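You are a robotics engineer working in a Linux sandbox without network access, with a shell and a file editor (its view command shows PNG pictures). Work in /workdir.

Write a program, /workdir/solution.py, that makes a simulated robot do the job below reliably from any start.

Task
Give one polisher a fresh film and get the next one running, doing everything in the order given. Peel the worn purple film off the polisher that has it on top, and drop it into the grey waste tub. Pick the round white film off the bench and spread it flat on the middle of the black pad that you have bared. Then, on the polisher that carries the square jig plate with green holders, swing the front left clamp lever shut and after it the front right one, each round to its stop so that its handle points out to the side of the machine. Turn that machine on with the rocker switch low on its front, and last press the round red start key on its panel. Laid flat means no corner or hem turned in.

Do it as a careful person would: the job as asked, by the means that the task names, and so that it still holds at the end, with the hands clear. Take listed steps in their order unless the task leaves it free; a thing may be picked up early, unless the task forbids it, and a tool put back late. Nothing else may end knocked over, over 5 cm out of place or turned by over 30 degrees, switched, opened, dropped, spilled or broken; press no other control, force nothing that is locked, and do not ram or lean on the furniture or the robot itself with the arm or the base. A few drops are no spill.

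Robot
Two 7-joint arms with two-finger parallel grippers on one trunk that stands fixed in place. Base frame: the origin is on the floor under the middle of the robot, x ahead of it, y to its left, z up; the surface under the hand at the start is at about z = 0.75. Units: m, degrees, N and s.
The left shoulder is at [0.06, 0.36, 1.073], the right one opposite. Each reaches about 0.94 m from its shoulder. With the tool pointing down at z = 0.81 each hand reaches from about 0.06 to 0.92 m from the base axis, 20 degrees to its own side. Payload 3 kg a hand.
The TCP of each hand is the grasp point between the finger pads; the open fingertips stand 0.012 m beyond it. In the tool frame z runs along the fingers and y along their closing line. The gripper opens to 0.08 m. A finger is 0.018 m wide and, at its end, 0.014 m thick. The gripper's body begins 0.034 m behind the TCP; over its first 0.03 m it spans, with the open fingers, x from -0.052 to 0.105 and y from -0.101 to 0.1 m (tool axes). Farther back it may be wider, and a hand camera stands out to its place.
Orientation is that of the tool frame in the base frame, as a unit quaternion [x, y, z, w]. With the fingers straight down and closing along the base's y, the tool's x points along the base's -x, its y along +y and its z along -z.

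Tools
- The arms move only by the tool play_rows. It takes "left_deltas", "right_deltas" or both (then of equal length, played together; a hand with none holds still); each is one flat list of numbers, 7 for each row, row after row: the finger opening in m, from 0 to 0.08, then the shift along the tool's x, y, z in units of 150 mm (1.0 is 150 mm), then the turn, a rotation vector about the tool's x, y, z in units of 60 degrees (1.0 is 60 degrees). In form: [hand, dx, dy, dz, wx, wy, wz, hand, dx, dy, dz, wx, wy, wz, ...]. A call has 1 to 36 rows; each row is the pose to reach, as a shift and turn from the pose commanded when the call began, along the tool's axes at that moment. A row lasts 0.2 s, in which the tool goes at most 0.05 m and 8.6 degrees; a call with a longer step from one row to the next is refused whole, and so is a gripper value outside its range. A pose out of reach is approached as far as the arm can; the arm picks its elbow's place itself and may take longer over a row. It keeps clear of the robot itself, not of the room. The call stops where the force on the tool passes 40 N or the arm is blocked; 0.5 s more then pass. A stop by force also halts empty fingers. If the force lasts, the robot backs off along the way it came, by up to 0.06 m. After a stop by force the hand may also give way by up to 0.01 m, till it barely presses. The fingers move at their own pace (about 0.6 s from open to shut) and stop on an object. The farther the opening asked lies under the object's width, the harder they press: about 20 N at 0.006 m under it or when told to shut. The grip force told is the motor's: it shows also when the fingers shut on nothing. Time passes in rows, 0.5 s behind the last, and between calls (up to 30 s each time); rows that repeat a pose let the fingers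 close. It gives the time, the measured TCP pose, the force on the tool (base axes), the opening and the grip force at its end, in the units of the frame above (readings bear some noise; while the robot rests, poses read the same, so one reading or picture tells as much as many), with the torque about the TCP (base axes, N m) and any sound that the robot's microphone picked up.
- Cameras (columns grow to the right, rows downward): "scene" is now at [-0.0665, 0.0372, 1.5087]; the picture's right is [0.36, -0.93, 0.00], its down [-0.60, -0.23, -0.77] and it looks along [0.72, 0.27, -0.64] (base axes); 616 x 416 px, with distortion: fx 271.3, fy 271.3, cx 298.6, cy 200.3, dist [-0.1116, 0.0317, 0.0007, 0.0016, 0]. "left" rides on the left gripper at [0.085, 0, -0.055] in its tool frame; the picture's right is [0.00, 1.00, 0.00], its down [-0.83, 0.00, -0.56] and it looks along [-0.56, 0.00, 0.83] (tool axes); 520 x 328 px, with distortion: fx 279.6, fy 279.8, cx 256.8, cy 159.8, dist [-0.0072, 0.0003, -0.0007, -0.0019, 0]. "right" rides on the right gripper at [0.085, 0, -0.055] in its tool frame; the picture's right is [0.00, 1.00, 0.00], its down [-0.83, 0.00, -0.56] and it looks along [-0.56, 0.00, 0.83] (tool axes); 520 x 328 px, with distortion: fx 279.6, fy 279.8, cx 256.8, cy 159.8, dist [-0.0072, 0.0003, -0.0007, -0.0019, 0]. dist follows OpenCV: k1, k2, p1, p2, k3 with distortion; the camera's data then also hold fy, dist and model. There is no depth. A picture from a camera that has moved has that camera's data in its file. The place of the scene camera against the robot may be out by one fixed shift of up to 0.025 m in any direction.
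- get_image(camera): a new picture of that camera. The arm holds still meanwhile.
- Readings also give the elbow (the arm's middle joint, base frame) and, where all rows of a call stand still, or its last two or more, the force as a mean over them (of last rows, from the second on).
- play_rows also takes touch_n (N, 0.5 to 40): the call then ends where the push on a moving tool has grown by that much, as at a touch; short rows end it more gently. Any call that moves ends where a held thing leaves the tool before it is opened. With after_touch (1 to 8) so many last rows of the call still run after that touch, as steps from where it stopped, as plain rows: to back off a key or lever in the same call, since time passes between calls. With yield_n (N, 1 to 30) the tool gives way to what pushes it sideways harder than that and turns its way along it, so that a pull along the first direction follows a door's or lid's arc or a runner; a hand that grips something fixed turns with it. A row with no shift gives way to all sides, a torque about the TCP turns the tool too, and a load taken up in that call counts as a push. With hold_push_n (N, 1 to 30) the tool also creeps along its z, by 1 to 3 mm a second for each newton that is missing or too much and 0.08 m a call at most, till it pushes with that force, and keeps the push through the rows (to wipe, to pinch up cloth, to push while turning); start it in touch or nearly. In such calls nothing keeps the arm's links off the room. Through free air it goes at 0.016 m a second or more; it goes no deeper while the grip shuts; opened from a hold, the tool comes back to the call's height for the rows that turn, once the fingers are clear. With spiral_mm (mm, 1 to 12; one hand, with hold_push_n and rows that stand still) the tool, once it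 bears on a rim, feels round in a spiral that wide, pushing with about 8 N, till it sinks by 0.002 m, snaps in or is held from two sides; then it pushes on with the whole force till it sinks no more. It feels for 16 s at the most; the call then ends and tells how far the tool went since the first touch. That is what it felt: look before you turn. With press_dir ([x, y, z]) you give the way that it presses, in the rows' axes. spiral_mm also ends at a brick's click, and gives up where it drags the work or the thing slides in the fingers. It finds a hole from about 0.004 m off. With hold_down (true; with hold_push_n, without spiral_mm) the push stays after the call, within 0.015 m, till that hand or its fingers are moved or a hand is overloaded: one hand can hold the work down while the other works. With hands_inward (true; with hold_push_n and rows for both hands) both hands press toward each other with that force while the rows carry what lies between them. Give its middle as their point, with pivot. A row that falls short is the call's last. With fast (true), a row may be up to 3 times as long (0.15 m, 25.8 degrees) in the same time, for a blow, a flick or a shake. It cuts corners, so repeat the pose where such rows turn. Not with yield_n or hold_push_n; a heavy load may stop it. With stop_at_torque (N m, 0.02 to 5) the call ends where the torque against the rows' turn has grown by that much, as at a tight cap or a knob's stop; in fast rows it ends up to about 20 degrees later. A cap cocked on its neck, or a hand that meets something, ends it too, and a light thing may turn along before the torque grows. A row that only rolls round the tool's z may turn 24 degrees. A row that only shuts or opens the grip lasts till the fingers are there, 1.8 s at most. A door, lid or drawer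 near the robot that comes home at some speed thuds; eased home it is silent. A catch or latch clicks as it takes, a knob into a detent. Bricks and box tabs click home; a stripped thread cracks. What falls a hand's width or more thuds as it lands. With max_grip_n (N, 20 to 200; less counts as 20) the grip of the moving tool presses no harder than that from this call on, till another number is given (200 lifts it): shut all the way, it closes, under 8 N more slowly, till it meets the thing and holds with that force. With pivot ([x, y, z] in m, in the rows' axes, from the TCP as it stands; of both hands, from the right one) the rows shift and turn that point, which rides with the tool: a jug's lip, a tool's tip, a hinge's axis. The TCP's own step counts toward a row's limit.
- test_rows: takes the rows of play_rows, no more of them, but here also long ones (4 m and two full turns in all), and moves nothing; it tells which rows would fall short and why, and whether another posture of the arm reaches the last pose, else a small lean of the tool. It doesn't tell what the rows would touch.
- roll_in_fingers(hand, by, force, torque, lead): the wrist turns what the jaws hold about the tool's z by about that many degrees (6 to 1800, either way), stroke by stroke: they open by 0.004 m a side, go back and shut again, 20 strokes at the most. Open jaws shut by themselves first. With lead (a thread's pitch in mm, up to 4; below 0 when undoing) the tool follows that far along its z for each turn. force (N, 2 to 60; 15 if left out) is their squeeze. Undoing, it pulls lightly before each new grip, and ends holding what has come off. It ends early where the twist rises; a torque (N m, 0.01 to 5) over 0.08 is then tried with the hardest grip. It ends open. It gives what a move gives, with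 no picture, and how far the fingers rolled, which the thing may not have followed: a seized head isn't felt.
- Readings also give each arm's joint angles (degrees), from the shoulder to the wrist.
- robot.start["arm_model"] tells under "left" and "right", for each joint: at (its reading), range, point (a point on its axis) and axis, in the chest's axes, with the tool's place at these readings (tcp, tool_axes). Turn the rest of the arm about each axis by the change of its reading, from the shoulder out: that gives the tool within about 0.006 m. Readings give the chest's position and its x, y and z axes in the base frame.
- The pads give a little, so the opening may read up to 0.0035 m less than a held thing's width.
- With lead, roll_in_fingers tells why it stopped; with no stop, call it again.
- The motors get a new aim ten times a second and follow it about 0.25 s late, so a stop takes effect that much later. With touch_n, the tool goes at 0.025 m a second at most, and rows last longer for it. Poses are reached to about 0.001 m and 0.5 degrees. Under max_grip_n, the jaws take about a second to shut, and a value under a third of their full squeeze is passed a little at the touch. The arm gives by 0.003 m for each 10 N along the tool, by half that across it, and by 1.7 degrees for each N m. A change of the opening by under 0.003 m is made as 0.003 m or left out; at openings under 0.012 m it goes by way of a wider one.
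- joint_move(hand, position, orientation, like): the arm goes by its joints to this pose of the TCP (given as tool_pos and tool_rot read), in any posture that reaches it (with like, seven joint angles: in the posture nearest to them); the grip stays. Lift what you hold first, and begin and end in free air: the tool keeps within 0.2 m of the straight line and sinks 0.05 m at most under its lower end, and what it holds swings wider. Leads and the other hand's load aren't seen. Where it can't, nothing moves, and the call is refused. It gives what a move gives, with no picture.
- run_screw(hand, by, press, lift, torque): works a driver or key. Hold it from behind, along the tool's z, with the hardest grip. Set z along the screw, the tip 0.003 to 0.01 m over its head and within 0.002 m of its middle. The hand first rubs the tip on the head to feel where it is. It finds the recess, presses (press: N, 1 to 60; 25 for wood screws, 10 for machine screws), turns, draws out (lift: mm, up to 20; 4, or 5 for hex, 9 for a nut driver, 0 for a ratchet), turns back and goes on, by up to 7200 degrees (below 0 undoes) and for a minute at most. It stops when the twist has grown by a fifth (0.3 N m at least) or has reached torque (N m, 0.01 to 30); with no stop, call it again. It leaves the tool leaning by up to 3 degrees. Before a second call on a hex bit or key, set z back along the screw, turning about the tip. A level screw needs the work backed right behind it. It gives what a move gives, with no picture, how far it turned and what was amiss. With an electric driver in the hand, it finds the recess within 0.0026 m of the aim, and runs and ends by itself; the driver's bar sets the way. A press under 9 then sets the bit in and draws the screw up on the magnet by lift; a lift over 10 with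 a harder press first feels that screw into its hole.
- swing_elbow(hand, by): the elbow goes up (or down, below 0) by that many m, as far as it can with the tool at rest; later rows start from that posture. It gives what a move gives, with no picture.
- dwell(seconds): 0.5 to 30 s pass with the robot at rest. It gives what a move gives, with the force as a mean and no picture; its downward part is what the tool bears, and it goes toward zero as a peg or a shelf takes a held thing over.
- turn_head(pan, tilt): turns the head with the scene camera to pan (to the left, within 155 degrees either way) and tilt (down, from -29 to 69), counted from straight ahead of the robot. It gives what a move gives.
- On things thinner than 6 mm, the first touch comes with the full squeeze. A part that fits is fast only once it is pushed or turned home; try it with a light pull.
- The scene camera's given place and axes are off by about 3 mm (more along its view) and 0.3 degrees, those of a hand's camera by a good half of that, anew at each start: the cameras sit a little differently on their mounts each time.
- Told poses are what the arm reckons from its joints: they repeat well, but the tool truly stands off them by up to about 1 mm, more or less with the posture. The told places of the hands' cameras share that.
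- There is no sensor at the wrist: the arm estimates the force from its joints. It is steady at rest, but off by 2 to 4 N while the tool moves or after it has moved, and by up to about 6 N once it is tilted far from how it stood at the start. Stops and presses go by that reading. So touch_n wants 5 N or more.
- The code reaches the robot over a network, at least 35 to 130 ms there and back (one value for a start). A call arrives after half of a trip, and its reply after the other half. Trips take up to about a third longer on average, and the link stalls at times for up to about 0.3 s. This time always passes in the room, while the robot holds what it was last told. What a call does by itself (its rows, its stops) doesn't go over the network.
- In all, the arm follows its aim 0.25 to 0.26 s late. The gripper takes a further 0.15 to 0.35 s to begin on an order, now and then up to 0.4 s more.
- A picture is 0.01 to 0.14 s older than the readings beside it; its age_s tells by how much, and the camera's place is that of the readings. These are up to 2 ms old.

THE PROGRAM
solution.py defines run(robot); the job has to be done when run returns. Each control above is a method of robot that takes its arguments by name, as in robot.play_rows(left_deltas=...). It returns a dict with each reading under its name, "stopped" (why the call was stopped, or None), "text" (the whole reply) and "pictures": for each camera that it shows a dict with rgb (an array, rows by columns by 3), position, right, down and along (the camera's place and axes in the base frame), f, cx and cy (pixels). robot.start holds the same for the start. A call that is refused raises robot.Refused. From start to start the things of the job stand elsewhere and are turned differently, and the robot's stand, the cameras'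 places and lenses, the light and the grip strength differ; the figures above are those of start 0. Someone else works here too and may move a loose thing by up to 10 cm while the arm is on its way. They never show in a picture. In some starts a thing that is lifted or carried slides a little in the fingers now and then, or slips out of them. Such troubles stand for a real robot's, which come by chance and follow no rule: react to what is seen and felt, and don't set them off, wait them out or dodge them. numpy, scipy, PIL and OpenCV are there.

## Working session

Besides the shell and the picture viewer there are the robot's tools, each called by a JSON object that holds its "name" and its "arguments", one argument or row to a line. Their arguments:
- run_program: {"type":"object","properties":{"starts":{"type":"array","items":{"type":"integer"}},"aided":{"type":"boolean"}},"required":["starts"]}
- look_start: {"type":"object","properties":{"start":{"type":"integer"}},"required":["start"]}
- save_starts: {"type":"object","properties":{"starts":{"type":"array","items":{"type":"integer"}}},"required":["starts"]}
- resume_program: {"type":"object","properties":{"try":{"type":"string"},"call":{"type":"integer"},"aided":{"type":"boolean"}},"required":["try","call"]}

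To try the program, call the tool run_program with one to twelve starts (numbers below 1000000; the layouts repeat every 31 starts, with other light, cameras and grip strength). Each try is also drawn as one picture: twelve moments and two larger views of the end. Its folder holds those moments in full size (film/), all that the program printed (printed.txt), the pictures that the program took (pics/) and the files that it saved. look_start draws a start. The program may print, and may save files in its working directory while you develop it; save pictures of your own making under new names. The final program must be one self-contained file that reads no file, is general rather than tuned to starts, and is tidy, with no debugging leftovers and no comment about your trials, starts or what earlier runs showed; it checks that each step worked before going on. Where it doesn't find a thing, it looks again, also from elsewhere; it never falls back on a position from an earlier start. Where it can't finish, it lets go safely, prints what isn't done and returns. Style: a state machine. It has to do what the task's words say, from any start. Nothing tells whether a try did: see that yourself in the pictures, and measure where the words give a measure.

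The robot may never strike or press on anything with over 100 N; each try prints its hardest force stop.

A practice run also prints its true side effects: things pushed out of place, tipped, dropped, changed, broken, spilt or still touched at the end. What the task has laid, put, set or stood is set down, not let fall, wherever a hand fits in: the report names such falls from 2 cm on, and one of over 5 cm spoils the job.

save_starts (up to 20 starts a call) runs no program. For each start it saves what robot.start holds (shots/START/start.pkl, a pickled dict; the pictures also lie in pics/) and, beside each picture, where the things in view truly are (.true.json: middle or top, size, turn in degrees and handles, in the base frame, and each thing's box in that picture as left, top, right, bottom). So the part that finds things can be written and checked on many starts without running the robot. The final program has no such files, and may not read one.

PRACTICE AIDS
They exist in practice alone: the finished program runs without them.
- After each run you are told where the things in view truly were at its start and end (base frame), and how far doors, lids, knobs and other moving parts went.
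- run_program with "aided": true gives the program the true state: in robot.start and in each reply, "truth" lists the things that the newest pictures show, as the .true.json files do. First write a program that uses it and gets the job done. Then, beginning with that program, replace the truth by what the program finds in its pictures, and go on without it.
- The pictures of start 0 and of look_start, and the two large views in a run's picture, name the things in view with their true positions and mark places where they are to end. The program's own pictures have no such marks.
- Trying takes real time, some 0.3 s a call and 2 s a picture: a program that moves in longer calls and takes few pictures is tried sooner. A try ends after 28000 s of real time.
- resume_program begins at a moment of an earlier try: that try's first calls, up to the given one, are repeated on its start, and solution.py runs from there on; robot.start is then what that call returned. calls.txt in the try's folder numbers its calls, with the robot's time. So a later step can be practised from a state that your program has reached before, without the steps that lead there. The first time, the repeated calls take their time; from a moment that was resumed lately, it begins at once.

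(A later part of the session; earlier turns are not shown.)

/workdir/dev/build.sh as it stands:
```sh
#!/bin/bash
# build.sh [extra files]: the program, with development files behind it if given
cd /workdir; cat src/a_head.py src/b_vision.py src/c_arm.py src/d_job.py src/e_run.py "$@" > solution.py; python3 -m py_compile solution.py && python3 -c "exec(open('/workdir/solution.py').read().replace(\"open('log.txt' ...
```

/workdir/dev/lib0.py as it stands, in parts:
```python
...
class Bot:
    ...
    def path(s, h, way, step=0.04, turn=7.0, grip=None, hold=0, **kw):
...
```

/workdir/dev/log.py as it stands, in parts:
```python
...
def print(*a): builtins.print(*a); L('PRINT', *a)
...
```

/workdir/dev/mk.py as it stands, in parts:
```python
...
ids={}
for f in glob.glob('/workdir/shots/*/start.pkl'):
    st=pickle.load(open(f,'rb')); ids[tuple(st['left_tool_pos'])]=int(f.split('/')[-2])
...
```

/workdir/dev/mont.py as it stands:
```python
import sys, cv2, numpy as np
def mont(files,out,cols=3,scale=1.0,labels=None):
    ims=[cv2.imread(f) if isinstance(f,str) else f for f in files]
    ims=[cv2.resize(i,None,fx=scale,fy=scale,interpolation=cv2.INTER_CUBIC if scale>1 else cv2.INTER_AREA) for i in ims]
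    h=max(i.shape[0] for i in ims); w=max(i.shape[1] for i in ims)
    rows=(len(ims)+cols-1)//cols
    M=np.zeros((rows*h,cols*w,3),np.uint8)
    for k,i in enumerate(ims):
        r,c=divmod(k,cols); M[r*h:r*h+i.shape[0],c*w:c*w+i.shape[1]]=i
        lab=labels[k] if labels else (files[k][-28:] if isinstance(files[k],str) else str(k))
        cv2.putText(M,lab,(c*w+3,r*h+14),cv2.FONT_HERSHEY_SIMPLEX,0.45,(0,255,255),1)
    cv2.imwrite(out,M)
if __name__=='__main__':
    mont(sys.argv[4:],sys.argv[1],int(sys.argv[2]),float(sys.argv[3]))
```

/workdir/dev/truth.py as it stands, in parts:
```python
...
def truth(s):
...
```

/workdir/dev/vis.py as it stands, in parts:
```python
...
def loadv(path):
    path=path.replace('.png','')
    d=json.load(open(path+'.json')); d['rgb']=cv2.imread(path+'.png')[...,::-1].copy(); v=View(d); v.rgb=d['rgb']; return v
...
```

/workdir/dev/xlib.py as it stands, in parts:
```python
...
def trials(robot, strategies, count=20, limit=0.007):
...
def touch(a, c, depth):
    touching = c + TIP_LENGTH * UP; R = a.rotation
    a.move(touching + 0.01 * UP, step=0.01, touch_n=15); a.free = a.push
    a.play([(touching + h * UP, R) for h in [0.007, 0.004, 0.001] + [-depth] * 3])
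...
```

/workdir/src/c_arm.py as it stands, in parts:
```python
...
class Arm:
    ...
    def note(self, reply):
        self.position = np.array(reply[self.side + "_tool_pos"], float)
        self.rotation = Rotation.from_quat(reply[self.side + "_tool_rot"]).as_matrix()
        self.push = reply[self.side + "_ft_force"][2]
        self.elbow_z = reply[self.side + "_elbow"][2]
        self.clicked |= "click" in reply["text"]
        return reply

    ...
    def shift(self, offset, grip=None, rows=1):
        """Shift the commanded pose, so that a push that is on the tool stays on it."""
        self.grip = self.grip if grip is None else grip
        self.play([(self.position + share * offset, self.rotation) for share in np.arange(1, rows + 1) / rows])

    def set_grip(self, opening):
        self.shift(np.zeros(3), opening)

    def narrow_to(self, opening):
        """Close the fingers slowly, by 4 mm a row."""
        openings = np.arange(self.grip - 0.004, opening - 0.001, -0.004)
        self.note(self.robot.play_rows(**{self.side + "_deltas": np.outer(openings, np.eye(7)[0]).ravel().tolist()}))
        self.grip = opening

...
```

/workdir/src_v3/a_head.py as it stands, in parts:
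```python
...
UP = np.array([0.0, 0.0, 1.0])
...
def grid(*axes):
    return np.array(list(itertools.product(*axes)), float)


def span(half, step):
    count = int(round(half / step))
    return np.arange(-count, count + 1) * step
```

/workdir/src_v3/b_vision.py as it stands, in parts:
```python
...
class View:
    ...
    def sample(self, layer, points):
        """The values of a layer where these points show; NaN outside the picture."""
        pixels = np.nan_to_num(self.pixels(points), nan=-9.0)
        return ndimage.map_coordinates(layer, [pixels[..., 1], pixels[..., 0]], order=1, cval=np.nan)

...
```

```bash
cd /workdir; cat > dev/xa.py <<'E'
import sys, glob, json, numpy as np
R=[]
for run in sys.argv[1:]:
    for f in sorted(glob.glob('runs/%s_start*/log.txt'%run)):
        for l in open(f):
            if l.startswith('X {'): d=json.loads(l[2:]); d['f']=f[5:-8]; R.append(d)
def mode(d): return 'slip' if d['top']<13 else 'twist' if max(d['c'])>3+d['before']*0.3 else 'ok'
for d in R: d['m']=mode(d)
def table(key,edges):
    for lo,hi in zip(edges,edges[1:]):
        S=[d for d in R if lo<=d[key]<hi]
        if S: print('  %s %5.1f..%5.1f n %3d ok %3d twist %3d slip %3d  top %.0f  dent+ %.1f'%(key,lo,hi,len(S),*[sum(d['m']==m for d in S) for m in('ok','twist','slip')],np.mean([d['top'] for d in S]),np.mean([d['after']-d['before'] for d in S])))
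if __name__=='__main__':
    print(len(R)); table('dx',np.arange(-24,18,4)); table('dy',[-4.1,-2,0,2,4.1]); table('g',[60,66,74,82]); table('depth',[0,1,2,4]); table('F',[-9,2,4,6,8,20]); table('before',[0,1,3,5,9])
E
python3 dev/xa.py 035; python3 dev/mont.py dev/m1.png 2 1.0 runs/035_start102/pics/*scene.png; ls runs/035_start102/pics/*.png
```

```text
158
  dx -24.0..-20.0 n  20 ok  14 twist   1 slip   5  top 13  dent+ 0.2
  dx -20.0..-16.0 n  15 ok  12 twist   0 slip   3  top 14  dent+ -0.3
  dx -16.0..-12.0 n  17 ok  10 twist   2 slip   5  top 15  dent+ 0.5
  dx -12.0.. -8.0 n  12 ok  10 twist   1 slip   1  top 17  dent+ -0.6
  dx  -8.0.. -4.0 n  16 ok  14 twist   1 slip   1  top 17  dent+ 0.9
  dx  -4.0..  0.0 n  21 ok  18 twist   0 slip   3  top 15  dent+ 0.1
  dx   0.0..  4.0 n  13 ok  10 twist   0 slip   3  top 15  dent+ 0.1
  dx   4.0..  8.0 n  18 ok  17 twist   0 slip   1  top 17  dent+ -0.2
  dx   8.0.. 12.0 n  23 ok  19 twist   1 slip   3  top 16  dent+ 0.1
  dx  12.0.. 16.0 n   3 ok   3 twist   0 slip   0  top 18  dent+ 0.7
  dy  -4.1.. -2.0 n  40 ok  36 twist   0 slip   4  top 16  dent+ -0.2
  dy  -2.0..  0.0 n  38 ok  28 twist   2 slip   8  top 15  dent+ 0.5
  dy   0.0..  2.0 n  38 ok  31 twist   0 slip   7  top 15  dent+ 0.0
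  dy   2.0..  4.1 n  42 ok  32 twist   4 slip   6  top 16  dent+ 0.2
  g  60.0.. 66.0 n  49 ok  38 twist   0 slip  11  top 14  dent+ 0.1
  g  66.0.. 74.0 n  62 ok  51 twist   3 slip   8  top 16  dent+ 0.1
  g  74.0.. 82.0 n  47 ok  38 twist   3 slip   6  top 17  dent+ 0.2
  depth   0.0..  1.0 n  54 ok  30 twist   0 slip  24  top 11  dent+ 0.1
  depth   1.0..  2.0 n  53 ok  47 twist   5 slip   1  top 17  dent+ 0.0
  depth   2.0..  4.0 n  51 ok  50 twist   1 slip   0  top 18  dent+ 0.3
  F  -9.0..  2.0 n  15 ok   2 twist   0 slip  13  top 5  dent+ 0.1
  F   2.0..  4.0 n  44 ok  36 twist   0 slip   8  top 14  dent+ -0.1
  F   4.0..  6.0 n  40 ok  32 twist   4 slip   4  top 16  dent+ 0.0
  F   6.0..  8.0 n  18 ok  18 twist   0 slip   0  top 18  dent+ 0.3
  F   8.0.. 20.0 n  41 ok  39 twist   2 slip   0  top 18  dent+ 0.4
  before   0.0..  1.0 n  10 ok   7 twist   2 slip   1  top 17  dent+ 0.8
  before   1.0..  3.0 n 113 ok  91 twist   3 slip  19  top 15  dent+ 0.2
  before   3.0..  5.0 n  26 ok  22 twist   1 slip   3  top 16  dent+ 0.2
  before   5.0..  9.0 n   9 ok   7 twist   0 slip   2  top 15  dent+ -1.3
runs/035_start102/pics/000_left.png
runs/035_start102/pics/000_right.png
runs/035_start102/pics/000_scene.png
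runs/035_start102/pics/002_scene.png
runs/035_start102/pics/007_scene.png
runs/035_start102/pics/011_scene.png
runs/035_start102/pics/015_scene.png
```

View /workdir/runs/035_start102/pics/000_scene.png

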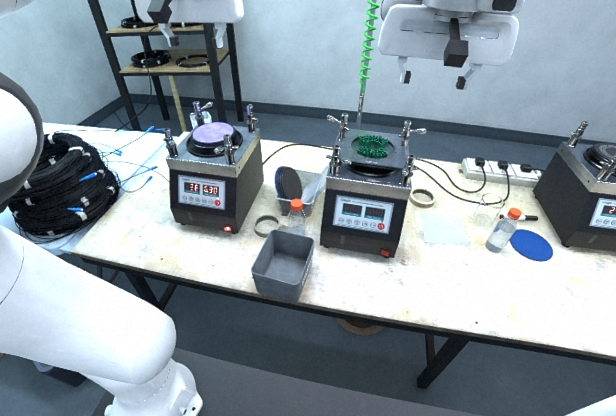

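{"name": "save_starts", "arguments": {
  "starts": [102,200,201,202,203,204,205,206,207,208,209,210,211,212,213,214,215,216,217,218]
}}

```text
shots/102: start.pkl, pics/000_scene.true.json, pics/000_right.true.json, pics/000_left.true.json
shots/200: start.pkl, pics/000_scene.true.json, pics/000_right.true.json, pics/000_left.true.json
shots/201: start.pkl, pics/000_scene.true.json, pics/000_right.true.json, pics/000_left.true.json
shots/202: start.pkl, pics/000_scene.true.json, pics/000_right.true.json, pics/000_left.true.json
shots/203: start.pkl, pics/000_scene.true.json, pics/000_right.true.json, pics/000_left.true.json
shots/204: start.pkl, pics/000_scene.true.json, pics/000_right.true.json, pics/000_left.true.json
shots/205: start.pkl, pics/000_scene.true.json, pics/000_right.true.json, pics/000_left.true.json
shots/206: start.pkl, pics/000_scene.true.json, pics/000_right.true.json, pics/000_left.true.json
shots/207: start.pkl, pics/000_scene.true.json, pics/000_right.true.json, pics/000_left.true.json
shots/208: start.pkl, pics/000_scene.true.json, pics/000_right.true.json, pics/000_left.true.json
shots/209: start.pkl, pics/000_scene.true.json, pics/000_right.true.json, pics/000_left.true.json
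shots/210: start.pkl, pics/000_scene.true.json, pics/000_right.true.json, pics/000_left.true.json
shots/211: start.pkl, pics/000_scene.true.json, pics/000_right.true.json, pics/000_left.true.json
shots/212: start.pkl, pics/000_scene.true.json, pics/000_right.true.json, pics/000_left.true.json
shots/213: start.pkl, pics/000_scene.true.json, pics/000_right.true.json, pics/000_left.true.json
shots/214: start.pkl, pics/000_scene.true.json, pics/000_right.true.json, pics/000_left.true.json
shots/215: start.pkl, pics/000_scene.true.json, pics/000_right.true.json, pics/000_left.true.json
shots/216: start.pkl, pics/000_scene.true.json, pics/000_right.true.json, pics/000_left.true.json
shots/217: start.pkl, pics/000_scene.true.json, pics/000_right.true.json, pics/000_left.true.json
shots/218: start.pkl, pics/000_scene.true.json, pics/000_right.true.json, pics/000_left.true.json
```

{"name": "save_starts", "arguments": {
  "starts": [219,220,221,222,223,224,225,226,227,228,229,230,231,232,233,234,235,236,237,238]
}}

```text
shots/219: start.pkl, pics/000_scene.true.json, pics/000_right.true.json, pics/000_left.true.json
shots/220: start.pkl, pics/000_scene.true.json, pics/000_right.true.json, pics/000_left.true.json
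shots/221: start.pkl, pics/000_scene.true.json, pics/000_right.true.json, pics/000_left.true.json
shots/222: start.pkl, pics/000_scene.true.json, pics/000_right.true.json, pics/000_left.true.json
shots/223: start.pkl, pics/000_scene.true.json, pics/000_right.true.json, pics/000_left.true.json
shots/224: start.pkl, pics/000_scene.true.json, pics/000_right.true.json, pics/000_left.true.json
shots/225: start.pkl, pics/000_scene.true.json, pics/000_right.true.json, pics/000_left.true.json
shots/226: start.pkl, pics/000_scene.true.json, pics/000_right.true.json, pics/000_left.true.json
shots/227: start.pkl, pics/000_scene.true.json, pics/000_right.true.json, pics/000_left.true.json
shots/228: start.pkl, pics/000_scene.true.json, pics/000_right.true.json, pics/000_left.true.json
shots/229: start.pkl, pics/000_scene.true.json, pics/000_right.true.json, pics/000_left.true.json
shots/230: start.pkl, pics/000_scene.true.json, pics/000_right.true.json, pics/000_left.true.json
shots/231: start.pkl, pics/000_scene.true.json, pics/000_right.true.json, pics/000_left.true.json
shots/232: start.pkl, pics/000_scene.true.json, pics/000_right.true.json, pics/000_left.true.json
shots/233: start.pkl, pics/000_scene.true.json, pics/000_right.true.json, pics/000_left.true.json
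shots/234: start.pkl, pics/000_scene.true.json, pics/000_right.true.json, pics/000_left.true.json
shots/235: start.pkl, pics/000_scene.true.json, pics/000_right.true.json, pics/000_left.true.json
shots/236: start.pkl, pics/000_scene.true.json, pics/000_right.true.json, pics/000_left.true.json
shots/237: start.pkl, pics/000_scene.true.json, pics/000_right.true.json, pics/000_left.true.json
shots/238: start.pkl, pics/000_scene.true.json, pics/000_right.true.json, pics/000_left.true.json
```

{"name": "save_starts", "arguments": {
  "starts": [239,240,241,242,243,244,245,246,247,248,249,250,251,252,253,254,255,256,257,258]
}}

```text
shots/239: start.pkl, pics/000_scene.true.json, pics/000_right.true.json, pics/000_left.true.json
shots/240: start.pkl, pics/000_scene.true.json, pics/000_right.true.json, pics/000_left.true.json
shots/241: start.pkl, pics/000_scene.true.json, pics/000_right.true.json, pics/000_left.true.json
shots/242: start.pkl, pics/000_scene.true.json, pics/000_right.true.json, pics/000_left.true.json
shots/243: start.pkl, pics/000_scene.true.json, pics/000_right.true.json, pics/000_left.true.json
shots/244: start.pkl, pics/000_scene.true.json, pics/000_right.true.json, pics/000_left.true.json
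shots/245: start.pkl, pics/000_scene.true.json, pics/000_right.true.json, pics/000_left.true.json
shots/246: start.pkl, pics/000_scene.true.json, pics/000_right.true.json, pics/000_left.true.json
shots/247: start.pkl, pics/000_scene.true.json, pics/000_right.true.json, pics/000_left.true.json
shots/248: start.pkl, pics/000_scene.true.json, pics/000_right.true.json, pics/000_left.true.json
shots/249: start.pkl, pics/000_scene.true.json, pics/000_right.true.json, pics/000_left.true.json
shots/250: start.pkl, pics/000_scene.true.json, pics/000_right.true.json, pics/000_left.true.json
shots/251: start.pkl, pics/000_scene.true.json, pics/000_right.true.json, pics/000_left.true.json
shots/252: start.pkl, pics/000_scene.true.json, pics/000_right.true.json, pics/000_left.true.json
shots/253: start.pkl, pics/000_scene.true.json, pics/000_right.true.json, pics/000_left.true.json
shots/254: start.pkl, pics/000_scene.true.json, pics/000_right.true.json, pics/000_left.true.json
shots/255: start.pkl, pics/000_scene.true.json, pics/000_right.true.json, pics/000_left.true.json
shots/256: start.pkl, pics/000_scene.true.json, pics/000_right.true.json, pics/000_left.true.json
shots/257: start.pkl, pics/000_scene.true.json, pics/000_right.true.json, pics/000_left.true.json
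shots/258: start.pkl, pics/000_scene.true.json, pics/000_right.true.json, pics/000_left.true.json
```

```bash
cd /workdir; cat dev/vis.py; cat dev/truth.py | head -20; ls shots/200 shots/200/pics
```

```text
import sys, json, pickle, time
sys.path.insert(0,'/workdir/dev')
exec(open('/workdir/src/a_head.py').read()+open('/workdir/src/b_vision.py').read())
from truth import truth
def loadv(path):
    path=path.replace('.png','')
    d=json.load(open(path+'.json')); d['rgb']=cv2.imread(path+'.png')[...,::-1].copy(); v=View(d); v.rgb=d['rgb']; return v
def draw(v,outline,place,col=(0,255,0),im=None):
    im=np.ascontiguousarray(v.rgb[...,::-1]) if im is None else im
    for u in v.pixels(to_base(place,outline.points)):
        if np.isfinite(u).all() and np.abs(u).max()<3000: cv2.circle(im,(int(round(u[0])),int(round(u[1]))),1,col,-1)
    return im
np.set_printoptions(precision=4,suppress=True,linewidth=200)
import json, glob, numpy as np
def truth(s):
    T={}
    for c in ('scene','left','right'):
        d=json.load(open(f'/workdir/shots/{s}/pics/000_{c}.true.json'))
        for t in (d if isinstance(d,list) else d['things']):
            n=t['name']
            if n=='polishing film': n='purple' if t['centre'][2]>0.9 else 'white'
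            T.setdefault(n,t)
    return T
if __name__=='__main__':
    import pickle
    for s in range(31):
        T=truth(s); st=pickle.load(open(f'/workdir/shots/{s}/start.pkl','rb'))
        p=np.array(T['purple']['centre']); w=np.array(T['white']['centre']) if 'white' in T else p*np.nan; t=T.get('waste water tub')
        print(s,'seat',p[:2],'white-seat',(w-p)[:2].round(3),'tub-seat',(np.array(t['centre'])-p)[:2].round(3),'yaw',t['yaw'],'tub',t['centre'][:2],'L',np.round(st['left_tool_pos'],2),'R',np.round(st['right_tool_pos'],2),st['head pan, tilt'])
shots/200:
pics
start.pkl

shots/200/pics:
000_left.json
000_left.png
000_left.true.json
000_right.json
000_right.png
000_right.true.json
000_scene.json
000_scene.png
000_scene.true.json
```

```bash
cd /workdir; cat > dev/t40.py <<'E'
from vis import *
import glob, os
rows=[]
for d in sorted(glob.glob('/workdir/shots/*'), key=lambda p:int(os.path.basename(p))):
    s=int(os.path.basename(d)); T=truth(s)
    for cam in ('scene','left'):
        v=loadv(f'{d}/pics/000_{cam}')
        if 'purple' not in T: continue
        c=np.array(T['purple']['centre']); pts=c+grid(span(.035,.007),span(.035,.007),[0])
        rgb=np.stack([v.sample(v.rgb[...,k].astype(np.float32),pts) for k in range(3)],1)
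        if np.isnan(rgb).any(): continue
        m=np.median(rgb,0); l=np.log(m+15)
        L=np.log(v.rgb.astype(np.float32)+15).reshape(-1,3); ok=(v.rgb.reshape(-1,3).max(1)<245)&(v.rgb.reshape(-1,3).min(1)>30)
        bg=np.median(L[ok,2]-L[ok,1]); rg=np.median(L[ok,0]-L[ok,1])
        rows.append((s,cam,m,l[2]-l[1],l[0]-l[1],bg,rg,np.nanmean(v.sample(v.purple,pts))))
for cam in ('scene','left'):
    R=[r for r in rows if r[1]==cam]; print(cam,len(R))
    for r in sorted(R,key=lambda r:r[3])[:12]+sorted(R,key=lambda r:r[3])[-3:]: print(r[0],r[2].round(),'b-g %.2f r-g %.2f | median b-g %.2f r-g %.2f | share %.2f'%r[3:])
    A=np.array([r[3:7] for r in R]); print('min',A.min(0),'max',A.max(0))
E
cd dev; python3 t40.py
```

```text
scene 100
102 [193. 198. 252.] b-g 0.23 r-g -0.02 | median b-g 0.08 r-g -0.12 | share 0.22
251 [200. 193. 254.] b-g 0.26 r-g 0.03 | median b-g 0.06 r-g -0.07 | share 0.59
223 [200. 188. 253.] b-g 0.28 r-g 0.06 | median b-g -0.01 r-g -0.02 | share 0.83
226 [186. 183. 254.] b-g 0.31 r-g 0.01 | median b-g 0.06 r-g -0.06 | share 1.00
20 [185. 167. 244.] b-g 0.36 r-g 0.09 | median b-g 0.01 r-g 0.02 | share 1.00
202 [174. 172. 253.] b-g 0.36 r-g 0.01 | median b-g 0.05 r-g -0.08 | share 0.98
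228 [173. 173. 254.] b-g 0.36 r-g -0.00 | median b-g 0.12 r-g -0.10 | share 0.99
220 [183. 172. 254.] b-g 0.36 r-g 0.06 | median b-g 0.03 r-g -0.03 | share 1.00
1 [181. 171. 254.] b-g 0.37 r-g 0.06 | median b-g 0.02 r-g -0.03 | share 1.00
18 [171. 170. 254.] b-g 0.38 r-g 0.01 | median b-g 0.06 r-g -0.08 | share 1.00
26 [172. 164. 246.] b-g 0.38 r-g 0.05 | median b-g 0.02 r-g -0.04 | share 1.00
38 [158. 156. 235.] b-g 0.38 r-g 0.01 | median b-g 0.06 r-g -0.07 | share 1.00
242 [147. 145. 251.] b-g 0.51 r-g 0.02 | median b-g 0.09 r-g -0.06 | share 0.88
11 [129. 128. 224.] b-g 0.51 r-g 0.01 | median b-g 0.11 r-g -0.08 | share 0.97
250 [114. 119. 220.] b-g 0.56 r-g -0.03 | median b-g 0.15 r-g -0.12 | share 0.99
min [ 0.226  -0.0344 -0.0128 -0.1248] max [0.5632 0.0981 0.1479 0.0233]
left 100
219 [245. 241. 255.] b-g 0.05 r-g 0.01 | median b-g 0.06 r-g -0.07 | share 0.00
26 [120. 126. 164.] b-g 0.24 r-g -0.04 | median b-g 0.00 r-g -0.02 | share 0.56
228 [196. 195. 255.] b-g 0.25 r-g 0.00 | median b-g 0.10 r-g -0.09 | share 0.55
235 [196. 193. 255.] b-g 0.26 r-g 0.02 | median b-g 0.04 r-g -0.05 | share 0.76
246 [194. 191. 255.] b-g 0.27 r-g 0.02 | median b-g 0.04 r-g -0.05 | share 0.78
208 [183. 188. 255.] b-g 0.28 r-g -0.03 | median b-g 0.10 r-g -0.09 | share 0.95
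223 [185. 186. 255.] b-g 0.29 r-g -0.00 | median b-g 0.02 r-g -0.08 | share 0.97
240 [33. 33. 50.] b-g 0.32 r-g 0.00 | median b-g -0.01 r-g -0.03 | share 0.53
221 [187. 181. 255.] b-g 0.32 r-g 0.03 | median b-g 0.05 r-g -0.05 | share 1.00
220 [174. 175. 251.] b-g 0.34 r-g -0.01 | median b-g 0.06 r-g -0.07 | share 1.00
241 [176. 167. 242.] b-g 0.34 r-g 0.05 | median b-g 0.02 r-g -0.01 | share 1.00
231 [151. 147. 214.] b-g 0.35 r-g 0.03 | median b-g 0.00 r-g -0.03 | share 1.00
11 [131. 132. 229.] b-g 0.51 r-g -0.01 | median b-g 0.08 r-g -0.08 | share 1.00
19 [133. 132. 229.] b-g 0.51 r-g 0.01 | median b-g 0.07 r-g -0.06 | share 1.00
218 [124. 121. 211.] b-g 0.51 r-g 0.02 | median b-g 0.04 r-g -0.03 | share 0.88
min [ 0.0511 -0.0417 -0.0267 -0.1203] max [0.5081 0.0918 0.1412 0.0192]
```

```bash
cd /workdir; python3 dev/mont.py dev/m1.png 3 0.9 shots/219/pics/000_left.png shots/228/pics/000_left.png shots/26/pics/000_left.png shots/219/pics/000_scene.png shots/251/pics/000_scene.png shots/223/pics/000_scene.png
```

```text
(no output)
```

View /workdir/dev/m1.png

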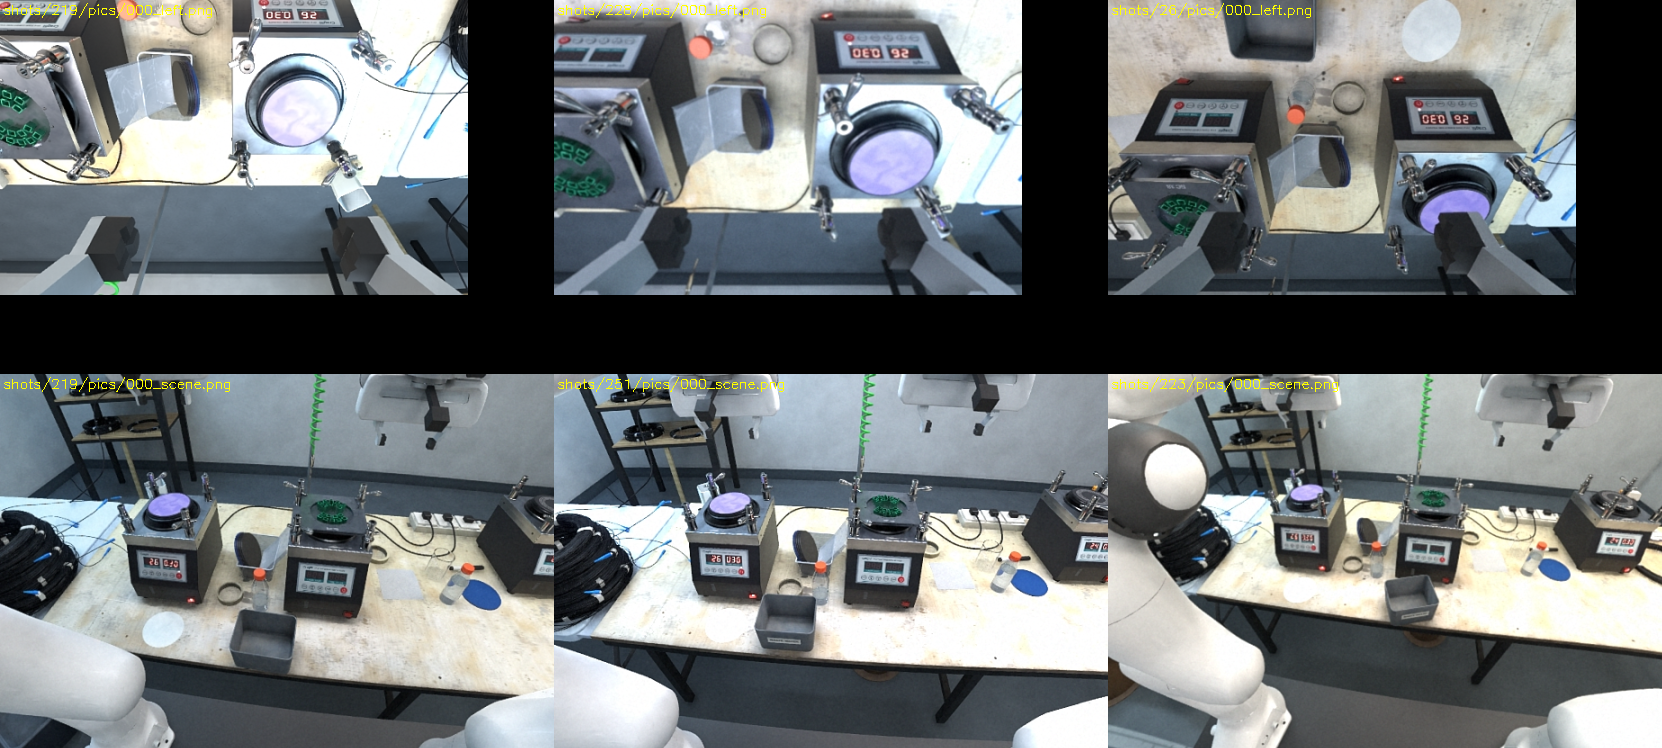

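```bash
cd /workdir; cat > dev/t41.py <<'E'
import glob, cv2, numpy as np, os
for d in sorted(glob.glob('/workdir/runs/03[03]_start*')):
    print(os.path.basename(d), ' '.join('%d/%d'%(im.mean(), (im.max(2)>=253).mean()*100) for im in map(cv2.imread, sorted(glob.glob(d+'/pics/*left.png'))[:14])))
R=[]
for d in glob.glob('/workdir/shots/*'):
    R.append((int(os.path.basename(d)),*[f(cv2.imread(f'{d}/pics/000_{c}.png')) for c in ('left','right','scene') for f in (np.mean, lambda im:(im.max(2)>=253).mean()*100)]))
R=np.array(R)
for k,n in ((1,'left'),(3,'right'),(5,'scene')):
    o=R[np.argsort(R[:,k])]; print(n,'dark',' '.join('%d:%d'%(r[0],r[k]) for r in o[:6]),'| bright',' '.join('%d:%d/%d'%(r[0],r[k],r[k+1]) for r in o[-8:]))
o=R[np.argsort(R[:,2])]; print('left clipped',' '.join('%d:%d/%d'%(r[0],r[1],r[2]) for r in o[-10:]))
E
python3 dev/t41.py
```

```text
030_start42 119/1 125/0 123/6 118/0 105/0 113/0 117/0 111/0 133/0 121/0 119/8 109/0 132/0 120/0
030_start44 93/0 98/0 94/0 95/0 86/0 90/0 98/0 93/0 94/0 106/0 104/0 91/0 100/0 95/0
030_start47 111/1 122/1 112/3 101/0 102/0 106/0 110/0 102/0 102/0 102/0 104/0 114/0 120/0 101/0
030_start51 103/0 120/0 109/0 115/0 111/0 117/0 113/2 113/0 118/0 106/0 129/0 108/0 106/0 129/0
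030_start54 117/0 110/0 120/5 107/0 93/0 111/0 115/0 135/0 114/0 127/5 125/5 76/0 84/0
030_start59 110/0 114/0 121/6 111/0 87/0 112/0 111/0 125/0 115/0 124/5 80/0 79/0
033_start104 121/6 136/6 112/0 108/0 104/0 126/0 107/0 119/0 143/0 120/0 118/4 120/5 91/0 85/0
033_start105 121/0 122/0 121/6 105/0 111/0 110/0 108/0 148/0 121/0 129/6 68/0 77/0
033_start106 144/17 135/4 135/9 130/3 129/9 147/11 131/3 129/3 152/5 117/0 135/9 128/6 108/5 100/1
033_start113 115/0 117/0 117/0 107/0 113/0 121/0 107/0 114/0 130/0 118/0 113/0 82/0 88/0
033_start115 99/0 102/0 107/0 90/0 88/0 86/0 104/0 91/0 91/0 92/0 79/0 86/0 85/0
033_start95 115/0 136/0 112/0 119/0 90/0 107/0 143/6 139/0 125/0 123/0 143/0 128/0 126/0 145/0
033_start98 101/0 120/0 118/6 92/0 98/0 100/0 97/0 127/0 95/0 115/0 76/0 73/0
033_start99 100/0 117/0 105/0 103/0 91/0 104/0 98/0 103/0 133/0 104/0 115/0 111/0 76/0 75/0
left dark 237:84 233:91 225:92 215:93 224:93 18:97 | bright 212:135/6 235:136/10 202:137/6 223:137/11 17:137/5 228:141/15 221:148/16 219:157/27
right dark 224:91 237:93 205:95 240:97 19:97 225:98 | bright 102:130/0 238:132/7 31:133/2 24:134/5 38:135/4 26:139/3 223:145/22 254:149/17
scene dark 27:90 250:92 16:93 14:95 232:95 227:95 | bright 4:130/4 5:131/4 29:131/5 18:134/8 1:138/7 251:141/17 223:142/14 102:150/20
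left clipped 33:130/9 208:132/10 235:136/10 31:131/10 22:129/10 223:137/11 246:132/11 228:141/15 221:148/16 219:157/27
```

```bash
cd /workdir; python3 - <<'E'
import sys; sys.argv=['x','035']; sys.path.insert(0,'dev')
exec(open('dev/xa.py').read().replace("__name__=='__main__'","False"))
for d in R:
    if d['m']=='twist' or d['before']==0 or d['after']-d['before']>2: print(' '.join('%s=%s'%kv for kv in d.items()))
E
grep -h -A1 'STATE find_tub' runs/03[03]_start*/log.txt | grep -o ' g 0.00[0-9]*' | sort | uniq -c | tr '\n' ' '
```

```text
n=0 before=0 dx=8.7 dy=-3.1 g=64 depth=1.5 F=3.9 top=16 c=[0, 0, 0, 2] after=0 stop=False f=035_start100 m=ok
n=1 before=0 dx=-9.7 dy=3.3 g=72 depth=1.5 F=4.9 top=21 c=[0, 0, 0, 7] after=1 stop=False f=035_start100 m=twist
n=7 before=1 dx=9.7 dy=2.8 g=72 depth=1.5 F=4.7 top=17 c=[0, 0, 15, 1] after=1 stop=False f=035_start100 m=twist
n=22 before=1 dx=-14.1 dy=3.1 g=72 depth=1.5 F=5.4 top=17 c=[0, 5, 0, 0] after=1 stop=False f=035_start100 m=twist
n=0 before=0 dx=10.2 dy=-3.7 g=80 depth=1.5 F=3.0 top=15 c=[0, 0, 0, 0] after=0 stop=False f=035_start93 m=ok
n=1 before=0 dx=-20.5 dy=2.3 g=64 depth=0.7 F=2.5 top=0 c=[0, 0, 0, 0] after=0 stop=False f=035_start93 m=slip
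n=2 before=0 dx=-3.5 dy=3.8 g=80 depth=1.5 F=3.9 top=19 c=[0, 0, 0, 0] after=0 stop=False f=035_start93 m=ok
n=3 before=0 dx=-15.6 dy=-1.8 g=80 depth=1.5 F=8.5 top=29 c=[1, 0, 6, 3] after=5 stop=False f=035_start93 m=twist
n=17 before=3 dx=-4.2 dy=4.0 g=80 depth=3.0 F=8.0 top=18 c=[4, 1, 0, 3] after=15 stop=False f=035_start93 m=twist
n=0 before=0 dx=-12.3 dy=-1.9 g=72 depth=0.7 F=2.4 top=17 c=[0, 1, 0, 0] after=0 stop=False f=035_start97 m=ok
n=1 before=0 dx=-0.8 dy=-1.8 g=72 depth=3.0 F=9.1 top=18 c=[0, 0, 0, 0] after=0 stop=False f=035_start97 m=ok
n=2 before=0 dx=10.6 dy=2.8 g=72 depth=0.7 F=3.6 top=17 c=[0, 0, 0, 0] after=0 stop=False f=035_start97 m=ok
n=3 before=0 dx=-16.9 dy=-0.2 g=72 depth=3.0 F=6.4 top=21 c=[0, 0, 0, 1] after=2 stop=False f=035_start97 m=ok
n=42 before=2 dx=10.0 dy=0.7 g=72 depth=3.0 F=7.7 top=18 c=[0, 1, 0, 1] after=5 stop=False f=035_start97 m=ok
n=61 before=2 dx=-15.4 dy=-1.9 g=64 depth=0.7 F=4.1 top=11 c=[0, 0, 0, 0] after=5 stop=False f=035_start97 m=slip
n=67 before=3 dx=-6.7 dy=-0.9 g=64 depth=3.0 F=9.6 top=17 c=[0, 1, 0, 0] after=6 stop=False f=035_start97 m=ok
n=69 before=2 dx=-20.3 dy=-0.5 g=80 depth=1.5 F=5.1 top=15 c=[0, 0, 0, 6] after=5 stop=False f=035_start97 m=twist
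      1  g 0.0004       3  g 0.0015       5  g 0.0016       2  g 0.0017       8  g 0.0018       2  g 0.0019       1  g 0.0028 
```

```bash
cd /workdir; cat > dev/x14.py <<'E'
import json
def plan2(g0, depth, g1, keep, g2, g3, g4):
    def f(job, a, c, note):
        a.set_grip(g0 / 1000); touch(a, c, depth / 1000); note()
        a.narrow_to(g1 / 1000); note()
        if keep != depth: a.shift((depth - keep) / 1000 * UP)
        a.narrow_to(g2 / 1000); note()
        a.shift(0.003 * UP, g3 / 1000); a.shift(0.003 * UP, g4 / 1000); a.shift(0.022 * UP, rows=3); note()
    return f
def run(robot):
    trials(robot, {
     'V1': plan2(80, 3, 68, 1, 56, 45, 30),
     'V2': plan2(72, 3, 64, 1, 52, 41, 28),
     'V3': plan2(64, 3, 56, 1, 44, 35, 26),
     'V4': plan2(72, 2, 60, 2, 52, 41, 28),
    }, count=24, limit=0.008)
E
dev/build.sh dev/log.py dev/xlib.py dev/x14.py; cat dev/xs.py
```

```text
built
import sys,glob,re,collections
rows=[]
for r in sys.argv[1:]:
  for d in sorted(glob.glob('/workdir/runs/%s_*'%r)):
    L=[l.split() for l in open(d+'/log.txt') if l.startswith('X ')]
    print(d[14:],' '.join('%s%s%s'%(l[1],'+' if l[2]=='HELD' else '-',l[4].split('>')[1]) for l in L)); rows+=L
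S=collections.defaultdict(list)
for l in rows: a,b=map(int,l[4].split('>')); S[l[1]].append((l[2]=='HELD',b-a))
for k,v in sorted(S.items()): print(k,'n',len(v),'held',sum(h for h,_ in v),'dent>=3:',sum(d>=3 for _,d in v),'>=8:',sum(d>=8 for _,d in v))
```

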